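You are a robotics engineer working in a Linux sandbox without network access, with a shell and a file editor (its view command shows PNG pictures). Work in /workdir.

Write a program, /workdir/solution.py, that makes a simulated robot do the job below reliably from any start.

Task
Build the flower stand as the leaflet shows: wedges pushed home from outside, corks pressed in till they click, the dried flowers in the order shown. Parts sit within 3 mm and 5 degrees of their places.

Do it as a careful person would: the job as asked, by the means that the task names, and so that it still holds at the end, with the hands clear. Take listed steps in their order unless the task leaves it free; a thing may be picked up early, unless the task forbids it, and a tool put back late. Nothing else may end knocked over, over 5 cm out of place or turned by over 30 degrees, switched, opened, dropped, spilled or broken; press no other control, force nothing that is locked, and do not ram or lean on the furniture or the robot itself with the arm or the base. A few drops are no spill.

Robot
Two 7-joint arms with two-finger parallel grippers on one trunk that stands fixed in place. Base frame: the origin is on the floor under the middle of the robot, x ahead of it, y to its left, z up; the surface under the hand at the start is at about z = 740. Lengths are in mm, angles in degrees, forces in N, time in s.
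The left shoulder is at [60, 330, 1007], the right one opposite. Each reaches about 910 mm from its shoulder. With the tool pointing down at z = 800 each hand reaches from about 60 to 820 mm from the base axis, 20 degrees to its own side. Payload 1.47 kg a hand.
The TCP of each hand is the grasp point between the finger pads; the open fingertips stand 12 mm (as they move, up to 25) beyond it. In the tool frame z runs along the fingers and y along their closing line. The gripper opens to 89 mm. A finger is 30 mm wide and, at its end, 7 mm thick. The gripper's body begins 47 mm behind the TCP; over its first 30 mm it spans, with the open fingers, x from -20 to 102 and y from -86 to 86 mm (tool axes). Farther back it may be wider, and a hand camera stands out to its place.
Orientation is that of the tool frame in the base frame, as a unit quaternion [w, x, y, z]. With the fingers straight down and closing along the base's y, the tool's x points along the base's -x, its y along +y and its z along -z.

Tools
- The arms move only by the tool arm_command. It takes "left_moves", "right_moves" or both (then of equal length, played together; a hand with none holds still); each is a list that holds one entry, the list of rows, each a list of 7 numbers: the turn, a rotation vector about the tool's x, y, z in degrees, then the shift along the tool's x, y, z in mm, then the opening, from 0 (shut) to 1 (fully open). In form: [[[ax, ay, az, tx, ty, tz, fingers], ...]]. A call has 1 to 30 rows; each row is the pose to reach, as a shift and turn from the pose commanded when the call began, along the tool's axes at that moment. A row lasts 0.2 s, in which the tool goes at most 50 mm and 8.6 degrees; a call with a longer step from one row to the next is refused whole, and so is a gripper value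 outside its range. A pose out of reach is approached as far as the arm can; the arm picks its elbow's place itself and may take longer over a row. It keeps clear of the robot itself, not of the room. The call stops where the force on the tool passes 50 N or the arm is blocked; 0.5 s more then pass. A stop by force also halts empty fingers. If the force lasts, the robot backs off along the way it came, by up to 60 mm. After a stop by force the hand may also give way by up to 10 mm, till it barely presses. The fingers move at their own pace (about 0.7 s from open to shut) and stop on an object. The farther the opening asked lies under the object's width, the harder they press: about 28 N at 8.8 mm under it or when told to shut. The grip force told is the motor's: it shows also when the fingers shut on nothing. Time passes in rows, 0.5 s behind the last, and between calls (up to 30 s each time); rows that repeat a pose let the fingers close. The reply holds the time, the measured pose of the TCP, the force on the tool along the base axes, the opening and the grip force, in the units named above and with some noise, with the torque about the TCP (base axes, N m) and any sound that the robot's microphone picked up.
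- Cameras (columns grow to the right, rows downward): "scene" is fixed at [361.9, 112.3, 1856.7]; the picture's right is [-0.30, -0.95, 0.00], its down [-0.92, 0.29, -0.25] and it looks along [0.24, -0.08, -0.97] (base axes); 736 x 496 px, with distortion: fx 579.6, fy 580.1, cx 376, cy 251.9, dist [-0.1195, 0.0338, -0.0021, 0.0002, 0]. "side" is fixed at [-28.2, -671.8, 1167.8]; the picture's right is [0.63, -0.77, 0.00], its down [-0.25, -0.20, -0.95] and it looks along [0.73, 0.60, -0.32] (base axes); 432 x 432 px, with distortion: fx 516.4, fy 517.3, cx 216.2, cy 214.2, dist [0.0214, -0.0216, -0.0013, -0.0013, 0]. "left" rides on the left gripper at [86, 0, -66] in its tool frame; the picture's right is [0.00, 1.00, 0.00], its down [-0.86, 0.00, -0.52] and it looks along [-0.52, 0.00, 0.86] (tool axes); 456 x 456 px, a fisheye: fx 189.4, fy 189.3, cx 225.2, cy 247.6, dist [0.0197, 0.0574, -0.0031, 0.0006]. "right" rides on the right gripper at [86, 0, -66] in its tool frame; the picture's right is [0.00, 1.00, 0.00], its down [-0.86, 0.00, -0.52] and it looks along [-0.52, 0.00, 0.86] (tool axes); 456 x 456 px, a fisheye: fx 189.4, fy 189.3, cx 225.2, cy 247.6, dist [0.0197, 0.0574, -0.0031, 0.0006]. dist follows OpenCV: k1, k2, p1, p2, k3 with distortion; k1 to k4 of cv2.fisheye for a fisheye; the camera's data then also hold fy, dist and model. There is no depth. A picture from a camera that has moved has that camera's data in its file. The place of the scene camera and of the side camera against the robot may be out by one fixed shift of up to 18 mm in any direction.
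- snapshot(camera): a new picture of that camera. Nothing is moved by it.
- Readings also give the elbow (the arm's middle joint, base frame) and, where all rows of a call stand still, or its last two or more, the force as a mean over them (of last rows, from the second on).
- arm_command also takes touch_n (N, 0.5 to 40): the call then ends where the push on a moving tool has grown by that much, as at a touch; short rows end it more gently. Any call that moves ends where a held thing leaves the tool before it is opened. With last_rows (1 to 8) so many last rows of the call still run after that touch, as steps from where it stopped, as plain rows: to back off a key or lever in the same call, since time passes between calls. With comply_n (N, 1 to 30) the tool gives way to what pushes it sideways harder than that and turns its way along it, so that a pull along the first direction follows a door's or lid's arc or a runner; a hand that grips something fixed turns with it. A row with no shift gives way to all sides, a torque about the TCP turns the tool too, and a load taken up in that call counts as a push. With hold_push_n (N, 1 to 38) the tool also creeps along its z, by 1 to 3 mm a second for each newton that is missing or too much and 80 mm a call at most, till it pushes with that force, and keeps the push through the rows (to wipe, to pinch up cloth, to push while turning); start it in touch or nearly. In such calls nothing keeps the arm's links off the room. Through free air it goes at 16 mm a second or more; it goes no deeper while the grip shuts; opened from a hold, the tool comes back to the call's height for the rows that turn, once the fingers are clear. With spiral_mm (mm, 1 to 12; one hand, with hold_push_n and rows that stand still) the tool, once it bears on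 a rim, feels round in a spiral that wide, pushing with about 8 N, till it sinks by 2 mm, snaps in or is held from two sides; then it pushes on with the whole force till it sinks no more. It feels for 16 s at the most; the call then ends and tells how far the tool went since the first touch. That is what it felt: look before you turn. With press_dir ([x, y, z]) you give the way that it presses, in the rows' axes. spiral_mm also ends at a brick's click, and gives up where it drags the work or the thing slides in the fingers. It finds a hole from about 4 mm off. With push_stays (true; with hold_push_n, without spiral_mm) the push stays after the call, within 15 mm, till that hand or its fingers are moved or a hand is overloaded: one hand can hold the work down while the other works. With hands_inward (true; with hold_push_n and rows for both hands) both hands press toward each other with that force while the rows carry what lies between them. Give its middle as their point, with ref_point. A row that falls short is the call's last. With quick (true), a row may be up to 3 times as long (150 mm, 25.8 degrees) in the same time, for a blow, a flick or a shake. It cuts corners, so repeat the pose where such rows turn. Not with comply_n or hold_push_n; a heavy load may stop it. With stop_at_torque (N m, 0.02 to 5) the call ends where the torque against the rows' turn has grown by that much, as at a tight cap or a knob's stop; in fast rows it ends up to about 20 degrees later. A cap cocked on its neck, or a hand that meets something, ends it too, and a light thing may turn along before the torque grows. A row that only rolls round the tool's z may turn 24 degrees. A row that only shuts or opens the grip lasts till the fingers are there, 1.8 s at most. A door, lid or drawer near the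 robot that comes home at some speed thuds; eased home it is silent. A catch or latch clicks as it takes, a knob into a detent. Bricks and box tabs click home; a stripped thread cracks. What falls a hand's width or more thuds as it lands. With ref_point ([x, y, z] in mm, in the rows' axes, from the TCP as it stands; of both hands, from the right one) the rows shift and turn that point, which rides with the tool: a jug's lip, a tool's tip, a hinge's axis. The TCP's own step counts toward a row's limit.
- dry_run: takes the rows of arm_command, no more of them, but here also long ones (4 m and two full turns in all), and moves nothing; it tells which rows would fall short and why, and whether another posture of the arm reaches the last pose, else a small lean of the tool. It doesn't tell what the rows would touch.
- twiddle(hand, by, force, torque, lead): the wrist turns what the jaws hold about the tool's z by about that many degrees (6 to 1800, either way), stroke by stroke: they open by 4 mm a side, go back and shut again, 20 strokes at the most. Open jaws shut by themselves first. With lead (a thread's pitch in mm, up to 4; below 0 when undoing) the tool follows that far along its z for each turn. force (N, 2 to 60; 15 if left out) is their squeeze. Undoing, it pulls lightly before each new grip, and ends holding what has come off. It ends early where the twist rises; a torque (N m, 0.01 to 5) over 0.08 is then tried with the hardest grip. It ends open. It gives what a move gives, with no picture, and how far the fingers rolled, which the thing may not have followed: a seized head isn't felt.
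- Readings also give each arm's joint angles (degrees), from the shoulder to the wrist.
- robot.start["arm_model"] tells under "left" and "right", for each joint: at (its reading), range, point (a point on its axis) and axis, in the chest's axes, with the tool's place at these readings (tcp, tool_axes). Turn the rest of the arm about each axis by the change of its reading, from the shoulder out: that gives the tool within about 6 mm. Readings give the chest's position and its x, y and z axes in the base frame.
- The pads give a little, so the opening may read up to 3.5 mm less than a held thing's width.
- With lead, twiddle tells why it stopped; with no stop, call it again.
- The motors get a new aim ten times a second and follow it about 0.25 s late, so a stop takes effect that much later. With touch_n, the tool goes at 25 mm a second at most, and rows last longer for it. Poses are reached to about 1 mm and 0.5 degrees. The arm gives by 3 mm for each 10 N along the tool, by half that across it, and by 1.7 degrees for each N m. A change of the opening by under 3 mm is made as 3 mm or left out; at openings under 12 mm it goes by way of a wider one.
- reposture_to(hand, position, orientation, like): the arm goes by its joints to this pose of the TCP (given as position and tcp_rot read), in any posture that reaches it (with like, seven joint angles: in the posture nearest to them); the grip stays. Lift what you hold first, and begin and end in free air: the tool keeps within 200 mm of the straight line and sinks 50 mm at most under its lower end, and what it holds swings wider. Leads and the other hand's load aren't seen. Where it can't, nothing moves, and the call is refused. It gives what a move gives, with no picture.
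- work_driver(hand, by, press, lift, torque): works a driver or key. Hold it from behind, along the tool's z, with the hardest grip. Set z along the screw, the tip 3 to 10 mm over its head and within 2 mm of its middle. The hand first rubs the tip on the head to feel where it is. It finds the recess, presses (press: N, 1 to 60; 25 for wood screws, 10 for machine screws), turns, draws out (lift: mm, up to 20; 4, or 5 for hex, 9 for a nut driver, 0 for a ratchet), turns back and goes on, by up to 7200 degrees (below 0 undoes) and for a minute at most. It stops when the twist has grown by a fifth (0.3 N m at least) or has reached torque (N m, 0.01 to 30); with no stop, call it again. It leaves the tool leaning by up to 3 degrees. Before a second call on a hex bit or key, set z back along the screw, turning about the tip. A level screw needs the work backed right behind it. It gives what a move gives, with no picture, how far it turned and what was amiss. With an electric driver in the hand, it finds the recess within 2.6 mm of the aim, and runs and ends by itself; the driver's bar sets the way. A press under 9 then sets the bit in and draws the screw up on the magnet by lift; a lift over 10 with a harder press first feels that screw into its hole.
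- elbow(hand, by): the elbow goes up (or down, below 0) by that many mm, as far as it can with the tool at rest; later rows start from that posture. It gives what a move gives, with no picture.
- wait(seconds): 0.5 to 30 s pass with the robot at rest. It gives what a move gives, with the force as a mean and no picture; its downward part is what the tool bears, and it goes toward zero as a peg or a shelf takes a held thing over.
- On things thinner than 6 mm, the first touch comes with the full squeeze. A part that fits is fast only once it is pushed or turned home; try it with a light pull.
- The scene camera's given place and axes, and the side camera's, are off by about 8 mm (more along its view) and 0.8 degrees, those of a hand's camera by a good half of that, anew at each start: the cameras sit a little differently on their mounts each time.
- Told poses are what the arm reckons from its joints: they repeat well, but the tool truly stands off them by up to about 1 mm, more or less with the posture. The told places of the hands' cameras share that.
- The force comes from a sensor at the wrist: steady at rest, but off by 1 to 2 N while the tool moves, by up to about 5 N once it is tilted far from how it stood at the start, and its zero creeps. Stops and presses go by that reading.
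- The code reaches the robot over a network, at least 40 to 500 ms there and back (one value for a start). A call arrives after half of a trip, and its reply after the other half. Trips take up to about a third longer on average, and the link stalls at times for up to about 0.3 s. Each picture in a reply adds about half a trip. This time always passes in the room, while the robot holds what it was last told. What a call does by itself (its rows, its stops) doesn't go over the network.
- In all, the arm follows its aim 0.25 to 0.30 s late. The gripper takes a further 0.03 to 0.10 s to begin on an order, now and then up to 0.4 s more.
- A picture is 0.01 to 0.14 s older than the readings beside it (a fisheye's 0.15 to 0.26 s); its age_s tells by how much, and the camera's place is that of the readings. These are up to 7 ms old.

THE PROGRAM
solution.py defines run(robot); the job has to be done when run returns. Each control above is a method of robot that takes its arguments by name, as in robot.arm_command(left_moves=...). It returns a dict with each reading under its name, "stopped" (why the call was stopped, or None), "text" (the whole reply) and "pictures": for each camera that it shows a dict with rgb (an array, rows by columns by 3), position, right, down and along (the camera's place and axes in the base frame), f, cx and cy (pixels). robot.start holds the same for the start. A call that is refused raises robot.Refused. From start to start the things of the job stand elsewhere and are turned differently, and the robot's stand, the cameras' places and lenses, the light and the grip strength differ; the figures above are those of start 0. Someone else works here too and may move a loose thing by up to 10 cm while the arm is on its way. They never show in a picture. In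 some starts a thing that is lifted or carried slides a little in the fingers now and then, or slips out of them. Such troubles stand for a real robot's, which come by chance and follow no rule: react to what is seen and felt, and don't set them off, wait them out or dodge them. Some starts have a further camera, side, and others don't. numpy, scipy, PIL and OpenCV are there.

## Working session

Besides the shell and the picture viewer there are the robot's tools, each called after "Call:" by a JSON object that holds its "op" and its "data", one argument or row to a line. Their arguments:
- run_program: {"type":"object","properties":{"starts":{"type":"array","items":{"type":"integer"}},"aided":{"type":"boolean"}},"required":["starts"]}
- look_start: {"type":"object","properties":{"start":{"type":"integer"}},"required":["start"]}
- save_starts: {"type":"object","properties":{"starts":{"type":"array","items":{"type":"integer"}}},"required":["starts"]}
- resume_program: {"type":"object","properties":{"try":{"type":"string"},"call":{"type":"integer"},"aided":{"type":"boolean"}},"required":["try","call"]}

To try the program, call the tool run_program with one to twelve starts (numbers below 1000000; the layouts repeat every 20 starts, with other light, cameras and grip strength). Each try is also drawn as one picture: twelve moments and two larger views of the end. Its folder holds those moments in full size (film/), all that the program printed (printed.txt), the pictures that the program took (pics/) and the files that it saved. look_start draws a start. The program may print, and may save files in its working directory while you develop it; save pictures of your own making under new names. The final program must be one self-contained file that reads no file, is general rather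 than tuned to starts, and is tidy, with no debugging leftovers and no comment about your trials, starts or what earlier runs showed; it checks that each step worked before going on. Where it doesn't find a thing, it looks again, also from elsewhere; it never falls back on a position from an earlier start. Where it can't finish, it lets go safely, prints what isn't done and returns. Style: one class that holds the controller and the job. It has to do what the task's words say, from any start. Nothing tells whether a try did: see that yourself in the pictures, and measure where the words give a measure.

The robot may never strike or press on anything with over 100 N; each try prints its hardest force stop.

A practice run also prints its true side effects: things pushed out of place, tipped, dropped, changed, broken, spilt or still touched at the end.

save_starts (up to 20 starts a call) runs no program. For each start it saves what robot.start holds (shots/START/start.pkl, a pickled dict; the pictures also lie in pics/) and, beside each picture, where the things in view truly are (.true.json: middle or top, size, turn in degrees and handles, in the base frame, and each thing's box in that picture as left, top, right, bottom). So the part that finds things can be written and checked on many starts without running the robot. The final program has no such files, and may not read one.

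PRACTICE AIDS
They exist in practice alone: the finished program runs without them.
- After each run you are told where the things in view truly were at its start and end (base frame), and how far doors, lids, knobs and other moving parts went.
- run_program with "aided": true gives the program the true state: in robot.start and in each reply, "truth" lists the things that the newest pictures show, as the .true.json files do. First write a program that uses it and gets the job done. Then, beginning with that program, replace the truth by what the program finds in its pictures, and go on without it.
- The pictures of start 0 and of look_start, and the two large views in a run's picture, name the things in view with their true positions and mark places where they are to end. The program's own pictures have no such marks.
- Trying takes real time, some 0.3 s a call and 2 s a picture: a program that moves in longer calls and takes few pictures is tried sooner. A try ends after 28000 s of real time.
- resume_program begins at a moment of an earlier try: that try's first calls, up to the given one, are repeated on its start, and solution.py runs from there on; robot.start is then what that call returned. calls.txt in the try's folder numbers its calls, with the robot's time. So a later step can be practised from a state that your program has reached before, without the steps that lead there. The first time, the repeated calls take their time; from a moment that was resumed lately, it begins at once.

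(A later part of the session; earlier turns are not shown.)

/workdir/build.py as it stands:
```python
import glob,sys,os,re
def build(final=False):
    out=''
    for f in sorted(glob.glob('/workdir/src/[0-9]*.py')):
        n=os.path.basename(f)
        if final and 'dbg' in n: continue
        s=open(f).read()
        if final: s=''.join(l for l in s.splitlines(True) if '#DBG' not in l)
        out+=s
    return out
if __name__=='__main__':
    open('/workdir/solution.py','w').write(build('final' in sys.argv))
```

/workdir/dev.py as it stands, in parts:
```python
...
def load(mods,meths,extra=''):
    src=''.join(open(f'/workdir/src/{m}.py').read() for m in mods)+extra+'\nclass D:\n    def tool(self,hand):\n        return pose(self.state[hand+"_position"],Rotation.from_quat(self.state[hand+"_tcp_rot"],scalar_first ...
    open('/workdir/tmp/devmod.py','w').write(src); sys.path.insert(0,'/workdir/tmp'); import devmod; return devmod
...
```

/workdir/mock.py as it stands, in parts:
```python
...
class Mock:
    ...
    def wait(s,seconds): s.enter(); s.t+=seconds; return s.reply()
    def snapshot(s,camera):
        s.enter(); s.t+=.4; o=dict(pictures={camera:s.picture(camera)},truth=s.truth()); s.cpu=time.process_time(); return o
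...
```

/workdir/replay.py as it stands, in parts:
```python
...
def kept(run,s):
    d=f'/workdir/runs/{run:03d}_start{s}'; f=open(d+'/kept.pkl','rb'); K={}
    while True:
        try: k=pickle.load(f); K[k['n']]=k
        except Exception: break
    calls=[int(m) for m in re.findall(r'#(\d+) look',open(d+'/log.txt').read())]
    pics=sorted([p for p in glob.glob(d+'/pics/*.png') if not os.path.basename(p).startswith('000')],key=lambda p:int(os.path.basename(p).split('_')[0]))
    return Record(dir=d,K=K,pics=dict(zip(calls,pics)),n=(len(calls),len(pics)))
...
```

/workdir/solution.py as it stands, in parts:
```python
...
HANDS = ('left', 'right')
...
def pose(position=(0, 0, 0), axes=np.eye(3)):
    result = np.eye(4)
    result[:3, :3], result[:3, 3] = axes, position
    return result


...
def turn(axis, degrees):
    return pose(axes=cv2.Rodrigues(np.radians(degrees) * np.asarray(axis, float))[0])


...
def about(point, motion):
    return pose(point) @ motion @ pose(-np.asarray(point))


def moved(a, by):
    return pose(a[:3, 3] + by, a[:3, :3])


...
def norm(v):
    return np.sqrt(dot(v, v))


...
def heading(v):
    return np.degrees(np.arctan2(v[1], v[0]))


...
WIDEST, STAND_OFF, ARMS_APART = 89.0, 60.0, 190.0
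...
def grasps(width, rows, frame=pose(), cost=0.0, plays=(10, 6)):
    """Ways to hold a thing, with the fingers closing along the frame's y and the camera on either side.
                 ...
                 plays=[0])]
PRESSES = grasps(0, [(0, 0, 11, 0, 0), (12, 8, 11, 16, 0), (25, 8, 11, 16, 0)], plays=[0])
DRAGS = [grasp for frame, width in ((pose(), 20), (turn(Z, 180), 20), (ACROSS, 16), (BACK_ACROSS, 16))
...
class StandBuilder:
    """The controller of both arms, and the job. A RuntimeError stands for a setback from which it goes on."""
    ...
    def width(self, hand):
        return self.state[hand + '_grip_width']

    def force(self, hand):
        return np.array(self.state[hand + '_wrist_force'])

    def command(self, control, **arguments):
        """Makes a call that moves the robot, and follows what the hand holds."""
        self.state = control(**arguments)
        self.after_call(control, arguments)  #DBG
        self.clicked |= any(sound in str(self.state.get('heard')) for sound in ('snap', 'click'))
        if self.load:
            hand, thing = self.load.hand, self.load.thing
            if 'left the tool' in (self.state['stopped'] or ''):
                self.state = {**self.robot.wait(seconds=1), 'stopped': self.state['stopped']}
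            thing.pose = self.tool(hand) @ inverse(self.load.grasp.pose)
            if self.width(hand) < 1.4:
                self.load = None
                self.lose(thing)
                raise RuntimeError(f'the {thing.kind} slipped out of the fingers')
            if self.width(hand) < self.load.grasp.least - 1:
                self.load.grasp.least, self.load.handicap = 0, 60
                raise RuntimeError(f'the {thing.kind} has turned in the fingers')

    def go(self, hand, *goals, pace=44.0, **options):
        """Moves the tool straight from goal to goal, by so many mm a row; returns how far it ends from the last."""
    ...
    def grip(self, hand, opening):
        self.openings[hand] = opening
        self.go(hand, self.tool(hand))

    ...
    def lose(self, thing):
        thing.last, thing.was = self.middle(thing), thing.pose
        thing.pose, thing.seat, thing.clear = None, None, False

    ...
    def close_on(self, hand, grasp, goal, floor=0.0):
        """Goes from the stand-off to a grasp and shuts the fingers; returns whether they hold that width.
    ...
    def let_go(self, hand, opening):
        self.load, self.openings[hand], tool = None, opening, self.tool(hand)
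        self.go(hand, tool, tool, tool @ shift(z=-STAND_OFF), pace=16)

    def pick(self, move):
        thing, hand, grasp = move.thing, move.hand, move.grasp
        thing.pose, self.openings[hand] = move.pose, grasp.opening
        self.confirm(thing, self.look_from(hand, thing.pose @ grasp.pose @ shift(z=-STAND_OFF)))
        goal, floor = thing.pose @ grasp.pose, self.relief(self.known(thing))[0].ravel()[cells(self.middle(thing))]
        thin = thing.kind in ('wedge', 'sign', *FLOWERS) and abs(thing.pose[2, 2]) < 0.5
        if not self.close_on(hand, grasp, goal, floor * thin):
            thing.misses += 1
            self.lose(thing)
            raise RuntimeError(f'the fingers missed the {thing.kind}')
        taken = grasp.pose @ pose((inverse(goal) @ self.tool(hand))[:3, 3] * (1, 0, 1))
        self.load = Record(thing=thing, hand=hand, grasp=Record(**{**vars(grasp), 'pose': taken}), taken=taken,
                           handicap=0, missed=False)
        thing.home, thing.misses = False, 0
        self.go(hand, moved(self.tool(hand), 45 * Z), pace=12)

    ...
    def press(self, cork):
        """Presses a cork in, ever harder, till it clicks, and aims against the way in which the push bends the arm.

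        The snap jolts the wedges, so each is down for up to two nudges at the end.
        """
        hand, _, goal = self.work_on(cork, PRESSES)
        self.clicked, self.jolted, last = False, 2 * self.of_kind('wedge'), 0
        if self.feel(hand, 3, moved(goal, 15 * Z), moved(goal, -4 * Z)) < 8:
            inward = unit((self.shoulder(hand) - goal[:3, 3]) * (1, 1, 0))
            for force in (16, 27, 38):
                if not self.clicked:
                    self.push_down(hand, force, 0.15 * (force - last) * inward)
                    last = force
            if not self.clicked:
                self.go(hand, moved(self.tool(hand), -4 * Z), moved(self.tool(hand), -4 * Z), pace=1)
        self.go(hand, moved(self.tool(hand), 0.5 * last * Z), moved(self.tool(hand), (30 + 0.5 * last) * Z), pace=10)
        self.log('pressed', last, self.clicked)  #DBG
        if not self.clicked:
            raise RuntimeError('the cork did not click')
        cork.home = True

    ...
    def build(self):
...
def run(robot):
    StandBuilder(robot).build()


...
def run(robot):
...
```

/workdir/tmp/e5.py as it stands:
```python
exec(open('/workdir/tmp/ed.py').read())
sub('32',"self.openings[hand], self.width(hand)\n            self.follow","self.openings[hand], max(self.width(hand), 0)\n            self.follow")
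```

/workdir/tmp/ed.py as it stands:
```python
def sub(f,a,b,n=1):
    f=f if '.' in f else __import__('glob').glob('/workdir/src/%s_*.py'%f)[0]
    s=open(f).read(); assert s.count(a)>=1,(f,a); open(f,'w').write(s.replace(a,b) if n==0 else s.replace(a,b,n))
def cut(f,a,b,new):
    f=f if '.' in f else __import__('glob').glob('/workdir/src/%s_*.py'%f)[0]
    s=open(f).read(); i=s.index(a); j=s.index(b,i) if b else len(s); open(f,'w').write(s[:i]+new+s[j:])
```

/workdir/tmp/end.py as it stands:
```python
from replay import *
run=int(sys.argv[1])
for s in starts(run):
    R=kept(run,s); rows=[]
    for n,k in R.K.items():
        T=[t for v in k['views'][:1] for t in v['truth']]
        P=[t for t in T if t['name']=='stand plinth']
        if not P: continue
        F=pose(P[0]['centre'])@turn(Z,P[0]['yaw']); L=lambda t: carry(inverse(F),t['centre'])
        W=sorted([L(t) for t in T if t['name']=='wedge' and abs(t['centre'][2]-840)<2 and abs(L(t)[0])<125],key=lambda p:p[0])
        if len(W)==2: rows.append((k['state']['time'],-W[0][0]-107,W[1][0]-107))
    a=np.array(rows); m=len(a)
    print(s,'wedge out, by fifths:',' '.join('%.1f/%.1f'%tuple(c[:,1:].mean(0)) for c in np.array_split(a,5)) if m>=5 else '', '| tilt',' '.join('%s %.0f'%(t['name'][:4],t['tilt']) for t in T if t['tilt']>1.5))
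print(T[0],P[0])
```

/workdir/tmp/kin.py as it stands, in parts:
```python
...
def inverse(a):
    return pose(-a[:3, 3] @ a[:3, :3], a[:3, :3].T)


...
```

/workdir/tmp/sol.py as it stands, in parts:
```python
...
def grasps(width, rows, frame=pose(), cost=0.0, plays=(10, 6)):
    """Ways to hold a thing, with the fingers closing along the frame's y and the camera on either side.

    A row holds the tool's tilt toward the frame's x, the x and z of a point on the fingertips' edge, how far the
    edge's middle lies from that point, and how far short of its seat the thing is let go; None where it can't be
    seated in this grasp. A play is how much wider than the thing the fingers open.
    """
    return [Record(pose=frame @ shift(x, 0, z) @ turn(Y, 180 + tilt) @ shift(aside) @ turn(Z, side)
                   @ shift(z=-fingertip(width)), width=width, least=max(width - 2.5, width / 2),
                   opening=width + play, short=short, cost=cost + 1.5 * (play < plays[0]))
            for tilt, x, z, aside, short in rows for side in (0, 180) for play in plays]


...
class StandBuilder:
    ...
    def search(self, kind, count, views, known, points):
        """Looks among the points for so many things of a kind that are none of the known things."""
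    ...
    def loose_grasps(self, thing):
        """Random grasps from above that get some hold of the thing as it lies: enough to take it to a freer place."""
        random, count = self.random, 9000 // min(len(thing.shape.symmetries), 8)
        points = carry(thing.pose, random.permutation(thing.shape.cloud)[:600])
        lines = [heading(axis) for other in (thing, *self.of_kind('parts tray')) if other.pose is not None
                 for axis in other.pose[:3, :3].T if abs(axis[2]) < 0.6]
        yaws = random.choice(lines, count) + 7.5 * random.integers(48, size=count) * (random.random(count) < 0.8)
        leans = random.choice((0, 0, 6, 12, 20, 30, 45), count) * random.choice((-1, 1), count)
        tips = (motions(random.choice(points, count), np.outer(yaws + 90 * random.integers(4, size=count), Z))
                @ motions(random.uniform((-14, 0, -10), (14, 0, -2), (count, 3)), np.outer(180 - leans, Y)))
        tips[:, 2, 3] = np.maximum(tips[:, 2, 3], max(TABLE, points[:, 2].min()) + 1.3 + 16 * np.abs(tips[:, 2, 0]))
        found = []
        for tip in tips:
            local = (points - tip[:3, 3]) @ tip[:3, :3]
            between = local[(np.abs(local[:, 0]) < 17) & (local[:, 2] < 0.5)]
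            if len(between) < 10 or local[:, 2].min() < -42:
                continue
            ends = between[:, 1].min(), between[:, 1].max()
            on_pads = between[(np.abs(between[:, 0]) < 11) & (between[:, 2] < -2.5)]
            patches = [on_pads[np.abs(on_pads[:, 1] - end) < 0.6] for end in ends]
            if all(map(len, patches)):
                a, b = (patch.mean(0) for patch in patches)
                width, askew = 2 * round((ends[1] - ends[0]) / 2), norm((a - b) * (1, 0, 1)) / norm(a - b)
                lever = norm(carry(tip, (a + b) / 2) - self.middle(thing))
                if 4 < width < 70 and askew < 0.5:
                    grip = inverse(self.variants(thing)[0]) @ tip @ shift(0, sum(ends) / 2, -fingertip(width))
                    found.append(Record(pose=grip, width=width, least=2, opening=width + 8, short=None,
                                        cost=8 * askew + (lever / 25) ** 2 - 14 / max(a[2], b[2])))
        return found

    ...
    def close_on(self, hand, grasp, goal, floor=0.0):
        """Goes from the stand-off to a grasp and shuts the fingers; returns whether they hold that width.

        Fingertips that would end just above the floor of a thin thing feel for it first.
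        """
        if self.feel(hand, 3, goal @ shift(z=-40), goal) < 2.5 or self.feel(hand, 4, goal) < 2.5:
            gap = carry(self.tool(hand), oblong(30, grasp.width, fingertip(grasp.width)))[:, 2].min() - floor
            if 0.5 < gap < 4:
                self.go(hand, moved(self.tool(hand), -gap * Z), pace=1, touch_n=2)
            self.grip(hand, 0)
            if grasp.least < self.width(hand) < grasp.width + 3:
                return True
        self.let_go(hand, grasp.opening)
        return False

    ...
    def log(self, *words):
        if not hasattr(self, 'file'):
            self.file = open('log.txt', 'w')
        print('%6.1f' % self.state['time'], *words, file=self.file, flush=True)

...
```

```bash
cd /workdir; W=200 ./lg.py 16 148 280 335 | cut -c1-200; echo ....; W=200 ./lg.py 16 148 545 572 | cut -c1-200; echo ....; W=200 ./lg.py 16 160 570 597 | cut -c1-200; echo ...;  W=200 ./lg.py 16 149 400 432 | cut -c1-200; ./py tmp/end.py 16 | cut -c1-250
```

```text
282 #114 r r14 t3 [440.7 -178.6 773.5] l4 w 15.6
284 #115 r r1 [441.1 -178.5 773.9] l4 w 6.3
286 #116 r r5 [440.5 -178.8 818.1] l4 w 6.3
288 #117 r r4 [440.3 -178.6 893.8] l4 w 6.3
291 #118 r repost [561.7 -94.3 915.3] l15 w 6.0
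292 #119 r r3 [560.9 -94.7 865.4] l15 w 6.0
#120Lr  k21 slid 0.61 0.60 [-0.1 0.6 0.5] [0. 0.4 -0.]
 sight 0.70 0.67 0.42 0.42 moved 1.9 plin 0.65/38 pale 0.72/78 post 0.61/68 wedg 0.61/33
 sight plinth (508.3 58.6 751.0) y-77 t0L ERR[0.3 -0.4 -0.0 y0 t0] | wedge (557.6 -79.9 843.2) y-77 t0 ERR[-0.4 2.1 0.2 y-1 t-1]
295 #121 r r6 [560.5 -82.9 870.] l15 w 6.0
298 #122 r r10 t2.5 [560.3 -83.1 865.5] l15 w 6.0 TOUCH7
299 #123 r r1 [559.7 -82.6 868.1] l15 w 6.0
301 #124 r r6 t5 [554.5 -62.3 865.7] l15 w 6.0
#125Lr  k22 slid 0.00 0.42 [-1.5 7.9 2.7] [0. 12.3 -0.2]
 sight 0.72 0.71 0.52 0.47 0.44 0.46 0.43 0.40 0.69 0.34 0.46 SLID moved 2.0 plin 0.81/47 pale 0.68/104 post 0.58/50 wedg 0.42/21
 sight plinth (507.8 60.5 751.2) y-77 t0L ERR[-0.2 1.5 0.2 y0 t0] | wedge (550.2 -42.1 843.7) y-77 t12 ERR[-1.8 7.9 1.7 y0 t12]
 wedge out 1.3 rise 3.2 [0. 0.]
305 #126 r r7 [551.6 -47.4 923.8] l15 w 15.9
#127Lr  k23 sight 0.74 0.71 0.46 0.49 moved 0.6 plin 0.81/60 pale 0.79/125 post 0.62/40 wedg 0.26/31
 sight plinth (508.0 59.9 751.1) y-77 t0L ERR[0.0 0.9 0.1 y0 t0] | wedge (549.4 -38.9 840.4) y-77 t0 ERR[-2.6 11.1 0.4 y-0 t0]
 check wedg 0.26/-0.35
 SETBACK the wedge is not in its seat
310 #128 r r12 [535. -34. 921.5] l25 w 88.8
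#129Lr 316 #130 r r22 [567.1 -61.8 908.7] l8 w 88.8
321 #131 r r22 [563.8 -43.7 922.1] l25 w 88.8
#132Lr 327 #133 r r18 [547. -55. 920.6] l25 w 88.8
#134Lr  k24 search wedge 24 15 [551.8 -49.8 840.9] fill 0.42 edges 0.49 False
 inspect wedge (549.7 -40.2 840.4) y-77 t0 ERR[-2.3 9.8 0.4 y0 t0]
334 #135 r r25 [518.9 -51. 901.] l30 F [0.4, 0.3, -2.3] w 57.6
#136Lr  k25 sight 0.78 0.75 0.44 0.48 moved 0.9 plin 0.79/131 pale 0.86/206 post 0.43/37 post 0.55/35 wedg 0.52/29
 sight plinth (507.3 59.4 751.0) y-77 t0L ERR[-0.7 0.4 -0.0 y0 t0] | wedge (551.1 -49.9 840.8) y-77 t0 ERR[-0.9 0.1 0.8 y-0 t0]
 check wedg 0.52/0.21
 pinch out 9.6
....
545 #220 l r15 t5 [532.3 28.1 859.5] l0 F [-1.1, 0.5, 3.4] w 24.0
 lowered tube left 2.7 [0. 0. 0.]
548 #221 l r7 [532.1 28.2 917.6] l0 w 35.1
#222Ll  k45 sight 0.56 0.53 0.29 0.31 moved 0.5 plin 0.52/79 pale 0.68/202 dark 0.41/49 post 0.51/65 post 0.58/50 tube 0.29/40 wedg 0.33/42 wedg 0.48/59
 sight plinth (509.4 45.2 751.4) y-77 t0L ERR[-1.6 -2.8 0.4 y0 t0] | wedge (502.6 153.7 840.7) y103 t0 ERR[-1.4 -2.3 0.7 y0 t0]
 check tube 0.29/-0.38
 PLAN tube left seat 0 cost 3.0 grasp 13 [722. -89. 786.]
555 #223 l r14 [710.9 -44.1 886.7] l30 w 32.4
#224Ll  k46 confirm tube edges 0.44 fill 0.80 moved 4.7
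 confirm tube (722.3 -93.2 786.1) y105 t0L ERR[0.3 -5.2 0.1 y0 t0]
 SETBACK the tube is not where it was
561 #225 l r16 [618.9 270.3 1059.6] l20 w 32.4
565 #226 l r15 [260. 460.6 1080.2] l0 w 32.4
569 #227 r r14 [635.9 -307.9 1073.8] l0 w 88.8
....
571 #229 r repost [260.4 -459.5 1080.3] l0 w 88.8
572 #230 l r1 [260. 461.1 1078.5] l0 w 31.7
576 #231 l repost [544.8 282.3 1060.8] l14 w 31.7
578 #232 l repost [700.4 81.5 823.2] l60 w 31.7
580 #233 l r1 [702.3 81.7 799.] l60 w 31.7
#234Ll  k47 confirm tube edges 0.03 fill -0.86 moved 0.5
 confirm tube (671.7 -14.4 752.5) y74 t90L ERR[-37.3 94.6 -0.5 y0 t0]
 SETBACK the tube is not where it was
586 #235 l r21 [514.3 355.4 1082.7] l19 w 31.7
590 #236 l r20 [261. 460.6 1080.8] l0 w 31.7
596 #237 r r23 [647.2 -58.5 904.4] l25 w 88.8
#238Lr 
...
408 #217 l r1 [604.2 -23.7 928.7] l0 w 13.3
410 #218 l repost [662.8 -92.8 930.1] l33 F [-0.2, 1.9, 0.6] w 13.3
411 #219 l repost [629. -227.6 984.5] l59 F [0.0, 4.0, 1.3] w 13.3
413 #220 l r5 [628.2 -228. 884.9] l58 F [-0.4, 3.5, 1.6] w 13.3
#221Ll  k48 confirm bunny tail edges 0.29 fill 0.48 moved 0.3
 confirm bunny tail (700.6 -242.6 825.4) y170 t1 ERR[-1.4 -2.6 -0.6 y0 t0]
 SETBACK the bunny tail is not where it was
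419 #222 l r25 [624.5 341.5 1105.5] l30 F [0.1, 1.8, 0.4] w 13.3
424 #223 l r24 [259.2 459.3 1081.2] l0 w 13.3
430 #224 r r22 [663.8 -274.5 969.4] l25 w 88.9
#225Lr 431 #226 r r1 [663.8 -274.5 969.4] l25 w 88.9
141 wedge out, by fifths: 1.8/1.0 0.4/0.4 1.6/1.7 2.1/1.3 1.8/1.0 | tilt lave 4 bill 6 glob 5 bunn 5
143 wedge out, by fifths: 0.4/1.3 0.7/-0.4 1.1/0.3 -0.2/1.6 -0.4/1.5 | tilt bill 5 glob 5 bunn 5
145 wedge out, by fifths: 0.1/2.6 0.2/0.7 0.9/0.1 1.9/1.3 1.4/1.2 | tilt lave 2 bill 5 glob 5 bunn 3
148 wedge out, by fifths: 0.8/0.6 -0.2/0.8 0.5/1.2 -0.2/1.8 -0.2/1.4 | tilt lave 2 bill 2 glob 6 bunn 6
149 wedge out, by fifths: 2.6/-0.1 1.0/-0.3 0.9/0.4 0.3/1.1 0.0/0.4 | tilt lave 4 bill 3 glob 4 bunn 4
150 wedge out, by fifths: 1.2/1.2 -0.3/1.4 0.8/0.5 -0.7/1.7 -0.7/1.4 | tilt lave 5 bill 5 glob 5 bunn 5
151 wedge out, by fifths: 1.8/-0.2 0.5/-0.2 0.7/1.3 0.7/1.7 0.3/1.4 | tilt lave 2 bill 6 glob 6 bunn 5
152 wedge out, by fifths: 0.0/1.7 0.7/-0.1 2.5/1.7 2.8/2.5 1.8/2.2 | tilt lave 2 bill 5 glob 6 bunn 3
153 wedge out, by fifths: 0.7/1.2 -0.7/1.3 -0.1/1.3 0.4/0.7 0.5/0.3 | tilt lave 2 bill 6 glob 6 bunn 5
154 wedge out, by fifths: 0.9/1.6 0.9/-0.5 2.3/0.4 2.6/0.4 1.7/0.5 | tilt lave 2 bill 5 glob 6 bunn 5
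157 wedge out, by fifths:  | tilt slat 98 wedg 80 glas 71 glas 99 lave 11 bill 11 glob 11 bunn 11
160 wedge out, by fifths: -0.3/1.3 0.3/1.3 0.3/1.2 0.6/1.3 0.4/1.2 | tilt lave 2 bill 5 glob 6 bunn 4
{'name': 'stand plinth', 'centre': [525.0, 23.0, 751.0], 'size': [244.0, 100.0, 22.0], 'yaw': -78.0, 'tilt': 0, 'foot_top_z': [740.0, 762.0]} {'name': 'stand plinth', 'centre': [525.0, 23.0, 751.0], 'size': [244.0, 100.0, 22.0], 'yaw': -78.0, 'tilt':
```

```bash
cd /workdir; cat > tmp/t37.py <<'EOF'
import re,glob
for d in sorted(glob.glob('runs/01[2346]_start*')):
    L=open(d+'/log.txt').read().split('\n'); out=[]
    for i,l in enumerate(L):
        m=re.search(r'pressed (\d+) (\w+)',l)
        if m:
            prev=L[max(0,i-6):i]; lean=[re.search(r'lean (\d+)',p)[1] for p in prev if 'hold_push_n=16' in p]
            F=[float(re.search(r'F \[([^\]]*)\]',p)[1].split(',')[2]) for p in prev if ' F [' in p]
            snap=[('push' if 'hold_push' in p else 'extra') for p in prev if 'snap' in p or 'click' in p]
            out.append('%s%s/l%s/%.0f%s'%(m[1],'' if m[2]=='True' else 'FAIL',lean[0] if lean else '?',max(F),'x' if snap[:1]==['extra'] else ''))
    print(d[5:],*out)
EOF
python3 tmp/t37.py
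```

```text
012_start140 27/l1/25 27/l11/24 38/l11/36 27/l1/25
012_start82 27/l12/25 16/l11/14 27/l12/25 27/l11/26
012_start84 27/l1/26 27/l1/25 27/l11/25 27/l1/25
012_start85 27/l11/25 27/l11/26 38/l12/37 27/l11/25
012_start86 27/l12/25 38/l11/36 38/l12/36 38/l1/37
012_start87 38FAIL/l0/43 38FAIL/l0/42 38FAIL/l0/42 38FAIL/l0/42 38FAIL/l12/42 38FAIL/l0/43 38FAIL/l0/42 38FAIL/l0/42 38FAIL/l0/42 38FAIL/l0/42 38FAIL/l0/42
012_start89 38/l1/37 38/l11/37 38/l0/37 27/l1/25
012_start90 38/l1/36 27/l1/26 27/l12/25 27/l12/25
012_start91 38/l11/37 27/l12/25 38/l1/36 38/l1/37
012_start92 38/l0/37 27/l11/25 27/l12/26
012_start96 27/l1/25 27/l11/25 27/l11/25 27/l12/26
012_start99 27/l12/26 38/l1/37 27/l1/24 27/l12/25
013_start101 27/l1/25 38/l1/36 38/l12/36 27/l12/26
013_start103 27/l1/26 27/l11/26 27/l24/26 38/l11/36
013_start105 27/l1/26 38/l12/37 27/l11/24 27/l26/25
013_start107
013_start108 38/l12/37
013_start112 27/l24/26 27/l13/25 27/l1/25 27/l1/25
013_start113 38/l1/37 27/l1/26 27/l11/25 38/l1/37
013_start114 38/l11/36 38/l11/36 38/l11/35 27/l25/26
013_start115 27/l11/24 38/l12/37 27/l1/26 38/l1/37
013_start116 38/l11/36 38/l13/36 27/l13/25 38/l12/36
013_start117
013_start118 27/l1/25 27/l1/25 27/l1/25 38/l11/35
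014_start122 27/l1/26 38/l0/37 27/l1/25 27/l12/26
014_start124 27/l12/26 27/l11/25 27/l1/26 27/l1/25
014_start126 27/l1/26 38/l11/36 27/l12/24 38/l1/36
014_start127 38/l1/36 27/l1/25 38/l25/37 27/l1/25
014_start128 27/l11/26 38/l11/37 27/l12/25 27/l12/25
014_start129 38/l25/37 27/l25/25 27/l25/26 27/l1/26
014_start130 27/l1/26 38/l11/36 27/l1/26 27/l1/26
014_start135 38/l12/36 27/l12/25 27/l11/25 38/l1/37
014_start136 38/l12/36 38/l11/36 27/l11/25 27/l12/24
014_start137 38/l12/36 27/l1/25 38/l11/35 38/l12/37
014_start138 27/l1/25 38/l1/36 27/l1/25 38/l1/37
014_start139 38/l11/35 0FAIL/l?/0 38/l1/38 27/l1/27 27/l1/26
016_start141 38/l1/37 27/l11/26 38/l1/37 38/l1/36
016_start143 38/l1/38 38/l1/37 38FAIL/l24/41 38FAIL/l25/42 38/l11/37 38/l12/37
016_start145 27/l1/25 38/l1/37 38/l12/37 38/l13/38
016_start148 27/l1/26 27/l12/25 38/l1/37 27/l1/26
016_start149 27/l25/27 38/l12/37 27/l12/25 27/l1/25
016_start150 38/l11/36 38/l11/37 38/l1/37 27/l1/25
016_start151 38/l1/38 38/l13/37 16/l1/15 27/l1/25
016_start152 38/l25/36 38/l12/36 27/l1/26 27/l1/27
016_start153 27/l12/25 27/l1/26 16/l1/14 38/l1/37
016_start154 16/l13/14 38/l12/37 27/l12/26 27/l1/26
016_start157
016_start160 27/l1/26 16/l1/14 27/l24/26 38/l25/37
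```

```bash
cd /workdir; cat > tmp/e6.py <<'EOF'
exec(open('/workdir/tmp/ed.py').read())
sub('32',"""    def command(self, control""","""    def torque(self, hand):
        return np.array(self.state[hand + '_wrist_torque'])

    def command(self, control""")
sub('60','''    def pick(self, move):''','''    def comes_free(self, hand, grasp, force, torque):
        """Lifts what the fingers hold a little; returns whether just a part hangs on them, or else lets go of it.

        The force and torque are those of the empty hand. It first gives way to the twist of a part that is jammed.
        """
        tool, twist = self.tool(hand), (self.torque(hand) - torque)[2]
        eased = [about(tool[:3, 3], turn(Z, 7 * np.sign(twist))) @ tool] * bool(abs(twist) > 0.3)
        self.go(hand, *eased, moved([tool, *eased][-1], 5 * Z), pace=2.6)
        self.log('lifted', (self.force(hand) - force).round(1), (self.torque(hand) - torque).round(2), 'twist %.2f' % twist)  #DBG
        if (force - self.force(hand))[2] < 3 and norm(self.torque(hand) - torque) < 0.35:
            return True
        self.go(hand, moved(self.tool(hand), -4.5 * Z), pace=2.6)
        self.let_go(hand, grasp.opening)
        return False

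    def pick(self, move):''')
cut('60',"        if not self.close_on(hand, grasp, goal, floor * thin):","        self.load = Record(thing","""        empty = self.force(hand), self.torque(hand)
        held = self.close_on(hand, grasp, goal, floor * thin)
        taken = grasp.pose @ pose((inverse(goal) @ self.tool(hand))[:3, 3] * (1, 0, 1))
        if not (held and self.comes_free(hand, grasp, *empty)):
            thing.misses += 1
            self.lose(thing)
            raise RuntimeError(f'the fingers did not get the {thing.kind}')
""")
sub('60',"self.go(hand, moved(self.tool(hand), 45 * Z), pace=12)","self.go(hand, moved(self.tool(hand), 40 * Z), pace=12)")
sub('60',"self.go(hand, moved(self.tool(hand), -4 * Z), moved(self.tool(hand), -4 * Z), pace=1)","self.go(hand, moved(self.tool(hand), -6 * Z), moved(self.tool(hand), -6 * Z), pace=1)")
sub('17',"PRESSES = grasps(0, [(0, 0, 11, 0, 0), (12, 8, 11, 16, 0), (25, 8, 11, 16, 0)], plays=[0])",
"PRESSES = [grasp for tilt, x, aside, cost in ((0, 0, 0, 0), (12, 8, 16, 0), (25, 8, 16, 5))\n           for grasp in grasps(0, [(tilt, x, 11, aside, 0)], cost=cost, plays=[0])]")
EOF
python3 tmp/e6.py; python3 build.py final; cp solution.py tmp/final_now.py; sed -n 186,195p runs/016_start157/calls.txt | cut -c1-200; head -3 runs/016_start157/calls.txt | cut -c1-200; cat src/25_init.py src/90_run.py src/91_dbgrun.py; grep -n "#18[789] \|#19[01] " runs/016_start157/log.txt | cut -c1-200
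```

```text
186 417.6 s arm_command
187 417.7 s snapshot
188 432.8 s arm_command
189 432.9 s snapshot
190 436.3 s arm_command
191 437.4 s arm_command
192 438.9 s arm_command
193 440.6 s arm_command
194 444.1 s arm_command
195 444.8 s arm_command
1 1.0 s arm_command
2 3.1 s reposture_to
3 3.2 s snapshot


class StandBuilder:
    """The controller of both arms, and the job. A RuntimeError stands for a setback from which it goes on."""

    def __init__(self, robot):
        self.robot, self.state, self.random = robot, robot.start, np.random.default_rng(0)
        self.arms = {hand: self.read_arm(hand) for hand in HANDS}
        self.openings = dict.fromkeys(HANDS, WIDEST)
        self.mounts, self.rays, self.whites, self.edge, self.breadth = {}, {}, {}, 0.0, []
        self.things = [Record(kind=kind, shape=SHAPES[kind], pose=None, level=True, clear=False, last=None, was=None,
                              seat=None, short=0, home=False, misses=0) for kind in KIT]
        self.plinth, self.load, self.clicked, self.jolted = self.things[0], None, False, []
        self.sure, self.surveys, self.setbacks, self.giving_up = 0.4, 0, 0, False



def run(robot):
    StandBuilder(robot).build()


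LIMIT = 1900


def run(robot):
    import traceback, time
    builder = StandBuilder(robot)
    step = builder.next_step
    def limited():
        if builder.state['time'] > LIMIT or builder.setbacks > 10:
            builder.setbacks = np.inf
            raise RuntimeError('debug time limit')
        return step()
    builder.next_step = limited
    try:
        builder.build()
    except Exception:
        builder.log(traceback.format_exc())
        print('CRASH', traceback.format_exc()[-300:])
    builder.log('END cpu %.0f' % time.process_time())
    print('t', builder.state['time'], 'setbacks', open('log.txt').read().count('SETBACK'))
366: 432.8    #187 r rows19 [ 577.  -207.9  833. ] lean 0 J [ 22  22 -10 112   5  46  10] F [-0.4, -0.3, -0.2] T [0.05, -0.05, 0.01] w 47.6  
367: 432.8    #188 look right
371: 436.3    #189 r rows13 touch_n=3 [ 575.8 -209.1  773.6] lean 0 J [ 21  28  -8 114   7  38   8] F [0.0, -0.4, -0.4] T [0.05, 0.0, 0.0] w 47.6  
372: 437.4    #190 r rows2 touch_n=2 [ 575.6 -209.6  772.1] lean 0 J [ 21  28  -8 115   7  38   8] F [-0.3, -0.4, 0.0] T [0.06, -0.03, -0.01] w 47.6  
373: 438.9    #191 r rows1 [ 576.5 -207.8  773.2] lean 0 J [ 21  28  -8 114   7  38   8] F [0.1, 0.1, 3.5] T [-0.01, 0.04, 0.57] w 20.8  
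```

```bash
cd /workdir; python3 - <<'EOF'
s=open('tmp/final_now.py').read()
s=s[:s.index('def run(robot)')]+'''def run(robot):
    b = StandBuilder.__new__(StandBuilder)
    b.robot, b.state, b.load, b.clicked, b.openings = robot, robot.start, None, False, {'left': WIDEST, 'right': 47.6}
    inner = b.command
    def command(control, **k):
        inner(control, **k)
        print(round(b.state['time'], 1), b.tool('right')[:3, 3].round(1), round(heading(b.tool('right')[:, 0]), 1), b.force('right'), b.torque('right'), b.width('right'), b.state['stopped'], b.state.get('heard'))
    b.command = command
    h = 'right'
    empty = np.array([-0.4, -0.3, -0.2]), np.array([0.05, -0.05, 0.01])
    b.grip(h, 0)
    robot.snapshot(camera=h)
    ok = b.comes_free(h, Record(opening=47.6), *empty)
    print('free', ok)
    robot.snapshot(camera=h)
    if ok:
        for _ in range(3):
            b.go(h, moved(b.tool(h), 6 * Z), pace=3)
        b.go(h, moved(b.tool(h), 30 * Z), pace=12)
        robot.snapshot(camera=h)
'''
open('solution.py','w').write(s)
EOF
```

```text
(no output)
```

Call:
{"op": "resume_program", "data": {
  "try": "016_start157",
  "call": 191
}}

```text
start 157: the program ran to its end; ended at 444 s after 6 calls; force stops 0; side effects: stand tube1 broken; stand cork2 is still touched; picture: runs/017_start157/film.png
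truly, at the start (base frame, mm): stand plinth middle [651.0, 73.0, 751.0], turned 17.0 degrees; slate sign middle [550.0, -220.0, 763.0], turned -90.0 degrees; stepped post middle [857.0, 255.0, 748.0], turned -1.0 degrees; stepped post middle [670.0, 261.0, 802.0], turned 159.0 degrees; dark rail middle [650.0, 425.0, 761.0], turned 0.0 degrees; pale rail middle [650.0, 340.0, 761.0], turned 0.0 degrees; wedge middle [706.0, -91.0, 750.0], turned 175.0 degrees; wedge middle [574.0, -237.0, 758.0], turned -94.0 degrees; glass tube middle [601.0, -88.0, 786.0], turned 131.0 degrees; glass tube middle [540.0, -85.0, 786.0], turned -165.0 degrees; glass tube middle [791.0, -344.0, 786.0], turned -93.0 degrees; glass tube middle [667.0, -397.0, 752.0], turned -4.0 degrees; lavender stem middle [752.0, -246.0, 830.0], turned -90.0 degrees; billy button stem middle [751.0, -134.0, 819.0], turned -90.0 degrees; globe amaranth stem middle [751.0, -302.0, 820.0], turned -90.0 degrees; bunny tail stem middle [751.0, -190.0, 826.0], turned -90.0 degrees
truly, at the end (base frame, mm): stand plinth middle [578.0, 72.0, 751.0], turned -57.0 degrees; slate sign middle [560.0, -212.0, 757.0], turned -91.0 degrees; stepped post middle [650.0, -5.0, 800.0], turned -56.0 degrees; stepped post middle [536.0, 169.0, 800.0], turned 123.0 degrees; dark rail middle [594.0, 82.0, 787.0], turned -57.0 degrees; pale rail middle [593.0, 82.0, 825.0], turned -57.0 degrees; wedge middle [535.0, 171.0, 840.0], turned 123.0 degrees; wedge middle [566.0, -207.0, 751.0], turned 10.0 degrees; glass tube middle [603.0, -85.0, 786.0], turned 135.0 degrees; glass tube middle [-7302.0, 21743.0, -59998.0], turned 169.0 degrees; glass tube middle [791.0, -344.0, 786.0], turned -93.0 degrees; glass tube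 middle [663.0, -398.0, 753.0], turned 176.0 degrees; lavender stem middle [739.0, -258.0, 830.0], turned -100.0 degrees; billy button stem middle [748.0, -144.0, 819.0], turned -96.0 degrees; globe amaranth stem middle [734.0, -311.0, 820.0], turned -87.0 degrees; bunny tail stem middle [743.0, -203.0, 826.0], turned -109.0 degrees
438.7 [ 576.5 -208.3  773.4] 0.9 [1.  0.  2.5] [-0.01  0.03  0.56] 21.2 None None
440.3 [ 575.2 -209.   774.9] 6.8 [-0.6 -0.5 -3.6] [ 0.05  0.02 -0.01] 20.0 None crash
441.6 [ 575.6 -208.4  773.3] 6.8 [-2.2  0.3  2.5] [ 0.1   0.01 -0.02] 20.0 None None
444.1 [ 575.5 -210.   832.4] 6.8 [-0.1 -0.3 -0.4] [ 0.03  0.   -0.01] 47.2 None thud
free False
```

```bash
cd /workdir; cat > tmp/e7.py <<'EOF'
exec(open('/workdir/tmp/ed.py').read())
sub('17',"opening=width + play, short=short,","opening=width + play, shut=0, short=short,")
sub('55',"""                    found.append(Record(pose=grip, width=width, least=2, opening=width + 8, short=None,
""","""                    shut = (width - 5) * (width > 12)
                    found.append(Record(pose=grip, width=width, least=2, opening=width + 8, shut=shut, short=None,
""")
sub('55','''        """Random grasps from above that get some hold of the thing as it lies: enough to take it to a freer place."""''',
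'''        """Random grasps from above that get some hold of the thing as it lies: enough to take it to a freer place.

        The fingers shut only a little past its width, for a thing that turns between them may jam against others.
        """''')
sub('60',"""            self.grip(hand, 0)
            if grasp.least < self.width(hand) < grasp.width + 3:""","""            self.grip(hand, grasp.shut)
            if max(grasp.least, grasp.shut + 1) < self.width(hand) < grasp.width + 3:""")
sub('60',"""        self.go(hand, moved(self.tool(hand), 40 * Z), pace=12)
""","""        self.go(hand, moved(self.tool(hand), 40 * Z), pace=12)
        if grasp.shut:
            self.grip(hand, 0)
""")
EOF
python3 tmp/e7.py; python3 build.py; cat src/80_dbg.py; cat build.py
```

```text
    def log(self, *words):
        if not hasattr(self, 'file'):
            self.file = open('log.txt', 'w')
        print('%6.1f' % self.state['time'], *words, file=self.file, flush=True)

    def after_call(self, control, arguments):
        s = self.state
        self.calls = getattr(self, 'calls', 0) + 1
        hand = arguments.get('hand') or [k for k in arguments if k.endswith('_moves')][0][:-6]
        rows = arguments.get(hand + '_moves', [[]])[0]
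        extra = {k: v for k, v in arguments.items() if k in ('touch_n', 'hold_push_n', 'spiral_mm')}
        tool = self.tool(hand)
        self.log('   #%d' % self.calls, hand[0], 'rows%d' % len(rows) if rows else 'repost', *['%s=%s' % kv for kv in extra.items()], np.round(tool[:3, 3], 1), 'lean %.0f' % np.degrees(np.arccos(np.clip(-tool[2, 2], -1, 1))), 'J', np.round(self.joints(hand)).astype(int), 'F', s[hand + '_wrist_force'], 'T', s.get(hand + '_wrist_torque'), 'w', self.width(hand), (s['stopped'] or '')[:110], s.get('heard') or '')

    def look(self, hand):
        reply = self.robot.snapshot(camera=hand)
        self.calls = getattr(self, 'calls', 0) + 1
        view = self.take_view(hand, reply['pictures'][hand])
        view.call, view.width = self.calls, self.width(hand)
        tr = reply.get('truth') or []
        tr = tr['things'] if isinstance(tr, dict) and 'things' in tr else tr
        if isinstance(tr, dict):
            tr = [t for v in tr.values() for t in (v['things'] if isinstance(v, dict) else v)]
        view.truth = tr
        self.log('   #%d' % self.calls, 'look', hand)
        return view

    def keep(self, tag, views, **more):
        import pickle
        if not hasattr(self, 'kept'):
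            self.kept, self.count = open('kept.pkl', 'wb'), 0
        self.count += 1
        self.truth = [t for view in views for t in getattr(view, 'truth', [])]
        strip = lambda t: {k: v for k, v in vars(t).items() if k != 'shape'}
        index = lambda thing: [thing is t for t in self.things].index(True)
        if 'thing' in more:
            more['thing'] = index(more['thing'])
        pickle.dump(dict(tag=tag, n=self.count, more=more, things=[strip(t) for t in self.things], edge=self.edge, breadth=self.breadth, mounts=self.mounts, whites=self.whites,
                         state={k: v for k, v in self.state.items() if k not in ('pictures', 'truth')}, openings=self.openings,
                         load=self.load and dict(thing=index(self.load.thing), hand=self.load.hand, taken=self.load.taken, grasp=vars(self.load.grasp), handicap=self.load.handicap, missed=self.load.missed),
                         views=[dict(hand=v.hand, call=getattr(v, 'call', 0), tool=v.gripper.pose, width=getattr(v, 'width', 89), truth=getattr(v, 'truth', []),
                                     lens={k: x for k, x in v.lens.items() if k != 'rgb'}) for v in views]), self.kept)
        self.kept.flush()
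        self.log('  keep', self.count, tag)

    def report(self, tag, things):
        names = {'plinth': 'stand plinth', 'post': 'stepped post', 'tube': 'glass tube', 'sign': 'slate sign', **{f: f + ' stem' for f in FLOWERS}}
        words = []
        for thing in things:
            if thing.pose is None:
                words.append(thing.kind + ' LOST')
                continue
            corners = thing.shape.corners
            centre, tilt = carry(thing.pose, (corners.min(0) + corners.max(0)) / 2), np.degrees(np.arccos(np.clip(thing.pose[2, 2], -1, 1)))
            word = '%s (%.1f %.1f %.1f) y%.0f t%.0f%s' % (thing.kind, *centre, heading(thing.pose[:, 0]), tilt, 'L' if thing.level else '')
            true = [t for t in self.truth if t['name'] == names.get(thing.kind, thing.kind)]
            if true:
                t = min(true, key=lambda t: norm(centre - t['centre']))
                n = 360 / len(thing.shape.symmetries)
                word += ' ERR[%.1f %.1f %.1f y%.0f t%.0f]' % (*(centre - t['centre']), (heading(thing.pose[:, 0]) - t['yaw'] + n / 2) % n - n / 2 if n > 20 and tilt < 45 else 0, tilt - t['tilt'])
            words.append(word)
        self.log(' ', tag, ' | '.join(words))
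import glob,sys,os,re
def build(final=False):
    out=''
    for f in sorted(glob.glob('/workdir/src/[0-9]*.py')):
        n=os.path.basename(f)
        if final and 'dbg' in n: continue
        s=open(f).read()
        if final: s=''.join(l for l in s.splitlines(True) if '#DBG' not in l)
        out+=s
    return out
if __name__=='__main__':
    open('/workdir/solution.py','w').write(build('final' in sys.argv))
```

```bash
cd /workdir; cat > tmp/mkresume.py <<'EOF'
"""mkresume.py run start keep seconds [python run before build] : a debug solution.py that goes on from a kept state"""
import sys,pickle,base64,zlib,numpy as np
sys.path.insert(0,'/workdir'); import build
run,s,n,secs=map(int,sys.argv[1:5]); pre=sys.argv[5] if len(sys.argv)>5 else 'pass'
f=open(f'/workdir/runs/{run:03d}_start{s}/kept.pkl','rb')
while True:
    k=pickle.load(f)
    if k['n']==n: break
st=pickle.load(open(f'/workdir/shots/{s}/start.pkl','rb')); st.pop('truth',None)
st['pictures']={h:{a:b for a,b in st['pictures'][h].items() if a!='rgb'} for h in ('left','right')}
def plain(x):
    if isinstance(x,np.ndarray): return ('ARR',x.tolist())
    if isinstance(x,np.generic): return x.item()
    if isinstance(x,dict): return {a:plain(b) for a,b in x.items()}
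    if isinstance(x,(list,tuple)): return [plain(a) for a in x]
    return x
data=dict(start=st,**{a:k[a] for a in ('things','edge','breadth','mounts','whites','openings','load')})
blob=base64.b64encode(zlib.compress(pickle.dumps(plain(data),2))).decode()
src=build.build(); src=src[:src.rindex('LIMIT = 1900')]
src+='''
BLOB = %r


def run(robot):
    import pickle, zlib, base64, traceback
    def back(x):
        if isinstance(x, tuple): return np.array(x[1])
        if isinstance(x, dict): return {a: back(b) for a, b in x.items()}
        if isinstance(x, list): return [back(a) for a in x]
        return x
    k = back(pickle.loads(zlib.decompress(base64.b64decode(BLOB))))
    for h in HANDS:
        k['start']['pictures'][h]['rgb'] = np.zeros((456, 456, 3), np.uint8)
    class Proxy:
        start = k['start']
        def __getattr__(self, name): return getattr(robot, name)
    b = StandBuilder(Proxy())
    b.state = robot.wait(seconds=0.5)
    b.mounts, b.whites, b.edge, b.breadth, b.openings, b.surveys = k['mounts'], k['whites'], k['edge'], k['breadth'], k['openings'], 1
    for t, o in zip(b.things, k['things']): vars(t).update(o)
    end, step = b.state['time'] + %d, b.next_step
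    def limited():
        if b.state['time'] > end or b.setbacks > 10:
            b.setbacks = np.inf
            raise RuntimeError('debug time limit')
        return step()
    b.next_step = limited
    exec(%r)
    b.build()
    print('t', b.state['time'], 'setbacks', open('log.txt').read().count('SETBACK'))
'''%(blob,secs,pre)
open('/workdir/solution.py','w').write(src)
EOF
grep -n "def take_view" -A22 src/40_see.py
```

```text
4:    def take_view(self, hand, picture):
5-        """A hand camera's picture, with the camera's pose as the calibrated mount gives it."""
6-        left, _, right = np.linalg.svd(np.c_[picture['right'], picture['down'], picture['along']])
7-        self.mounts.setdefault(hand, inverse(self.tool(hand)) @ pose(picture['position'], left @ right))
8-        rgb = cv2.GaussianBlur(picture['rgb'].astype(np.float32), (0, 0), 0.6)
9-        gripper = Record(pose=self.tool(hand), shape=gripper_shape(round(self.width(hand))))
10-        view = Record(hand=hand, pose=gripper.pose @ self.mounts[hand], lens=picture, rgb=rgb, gripper=gripper,
11-                      shades=cv2.transform(rgb, SHADES) / np.percentile(rgb[60:280, 80:-80], 80), colours={})
12-        if hand not in self.rays:
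13-            self.rays[hand] = self.pixel_rays(view)
14-        return view
15-
16-    def pixel_rays(self, view):
17-        """The rays of every second pixel in the camera's axes; they are zero outside the picture's circle."""
18-        lens, (rows, columns) = view.lens, view.rgb.shape[:2]
19-        pixels = np.stack(np.meshgrid(np.arange(0.5, columns, 2), np.arange(0.5, rows, 2)), -1)
20-        flat = (pixels - (lens['cx'], lens['cy'])) / (lens['f'], lens['fy'])
21-        angles = np.linspace(0, 1.5, 300)
22-        angle = np.interp(norm(flat), angles * np.polyval([*lens['dist'][::-1], 1], angles ** 2), angles)[..., None]
23-        rays = np.concatenate([unit(flat) * np.sin(angle), np.cos(angle)], -1)
24-        return (rays * self.in_picture(view, pixels)[..., None]).astype(np.float32)
25-
26-    @staticmethod
```

Call:
{"op": "save_starts", "data": {
  "starts": [157]
}}

```text
shots/157: start.pkl, pics/000_scene.true.json, pics/000_right.true.json, pics/000_left.true.json, pics/000_side.true.json
```

```bash
cd /workdir; ./py tmp/mkresume.py 16 157 31 260 "b.grip('right', 35); w = b.of_kind('wedge'); w = [t for t in w if t.seat is None][0]; b.let_go('right', 47.6); w.misses += 1; b.lose(w); b.setbacks = 3"; ls -la solution.py
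```

```text
-rw-r--r-- 1 agent agent 177327 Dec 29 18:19 solution.py
```

Call:
{"op": "resume_program", "data": {
  "try": "016_start157",
  "call": 191,
  "aided": true
}}

```text
start 157: the program ran to its end; ended at 712 s after 106 calls; force stops 0; side effects: none; picture: runs/019_start157/film.png
truly, at the start (base frame, mm): stand plinth middle [651.0, 73.0, 751.0], turned 17.0 degrees; slate sign middle [550.0, -220.0, 763.0], turned -90.0 degrees; stepped post middle [857.0, 255.0, 748.0], turned -1.0 degrees; stepped post middle [670.0, 261.0, 802.0], turned 159.0 degrees; dark rail middle [650.0, 425.0, 761.0], turned 0.0 degrees; pale rail middle [650.0, 340.0, 761.0], turned 0.0 degrees; wedge middle [706.0, -91.0, 750.0], turned 175.0 degrees; wedge middle [574.0, -237.0, 758.0], turned -94.0 degrees; glass tube middle [601.0, -88.0, 786.0], turned 131.0 degrees; glass tube middle [540.0, -85.0, 786.0], turned -165.0 degrees; glass tube middle [791.0, -344.0, 786.0], turned -93.0 degrees; glass tube middle [667.0, -397.0, 752.0], turned -4.0 degrees; lavender stem middle [752.0, -246.0, 830.0], turned -90.0 degrees; billy button stem middle [751.0, -134.0, 819.0], turned -90.0 degrees; globe amaranth stem middle [751.0, -302.0, 820.0], turned -90.0 degrees; bunny tail stem middle [751.0, -190.0, 826.0], turned -90.0 degrees
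truly, at the end (base frame, mm): stand plinth middle [573.0, 80.0, 751.0], turned -57.0 degrees; slate sign middle [488.0, 377.0, 755.0], turned 106.0 degrees; stepped post middle [645.0, 3.0, 800.0], turned -56.0 degrees; stepped post middle [530.0, 177.0, 800.0], turned 123.0 degrees; dark rail middle [588.0, 90.0, 787.0], turned -57.0 degrees; pale rail middle [588.0, 90.0, 825.0], turned -56.0 degrees; wedge middle [528.0, 179.0, 840.0], turned 124.0 degrees; wedge middle [647.0, 1.0, 840.0], turned -56.0 degrees; glass tube middle [601.0, -88.0, 786.0], turned 131.0 degrees; glass tube middle [540.0, -85.0, 786.0], turned -165.0 degrees; glass tube middle [791.0, -344.0, 786.0], turned -93.0 degrees; glass tube middle [667.0, -397.0, 752.0], turned -4.0 degrees; lavender stem middle [752.0, -246.0, 830.0], turned -90.0 degrees; billy button stem middle [752.0, -135.0, 819.0], turned -90.0 degrees; globe amaranth stem middle [752.0, -303.0, 820.0], turned -90.0 degrees; bunny tail stem middle [753.0, -190.0, 826.0], turned -90.0 degrees
Not done: wedge, tube, cork, lavender, billy button, globe amaranth, bunny tail, sign (debug time limit).
t 711.5 setbacks 1
```

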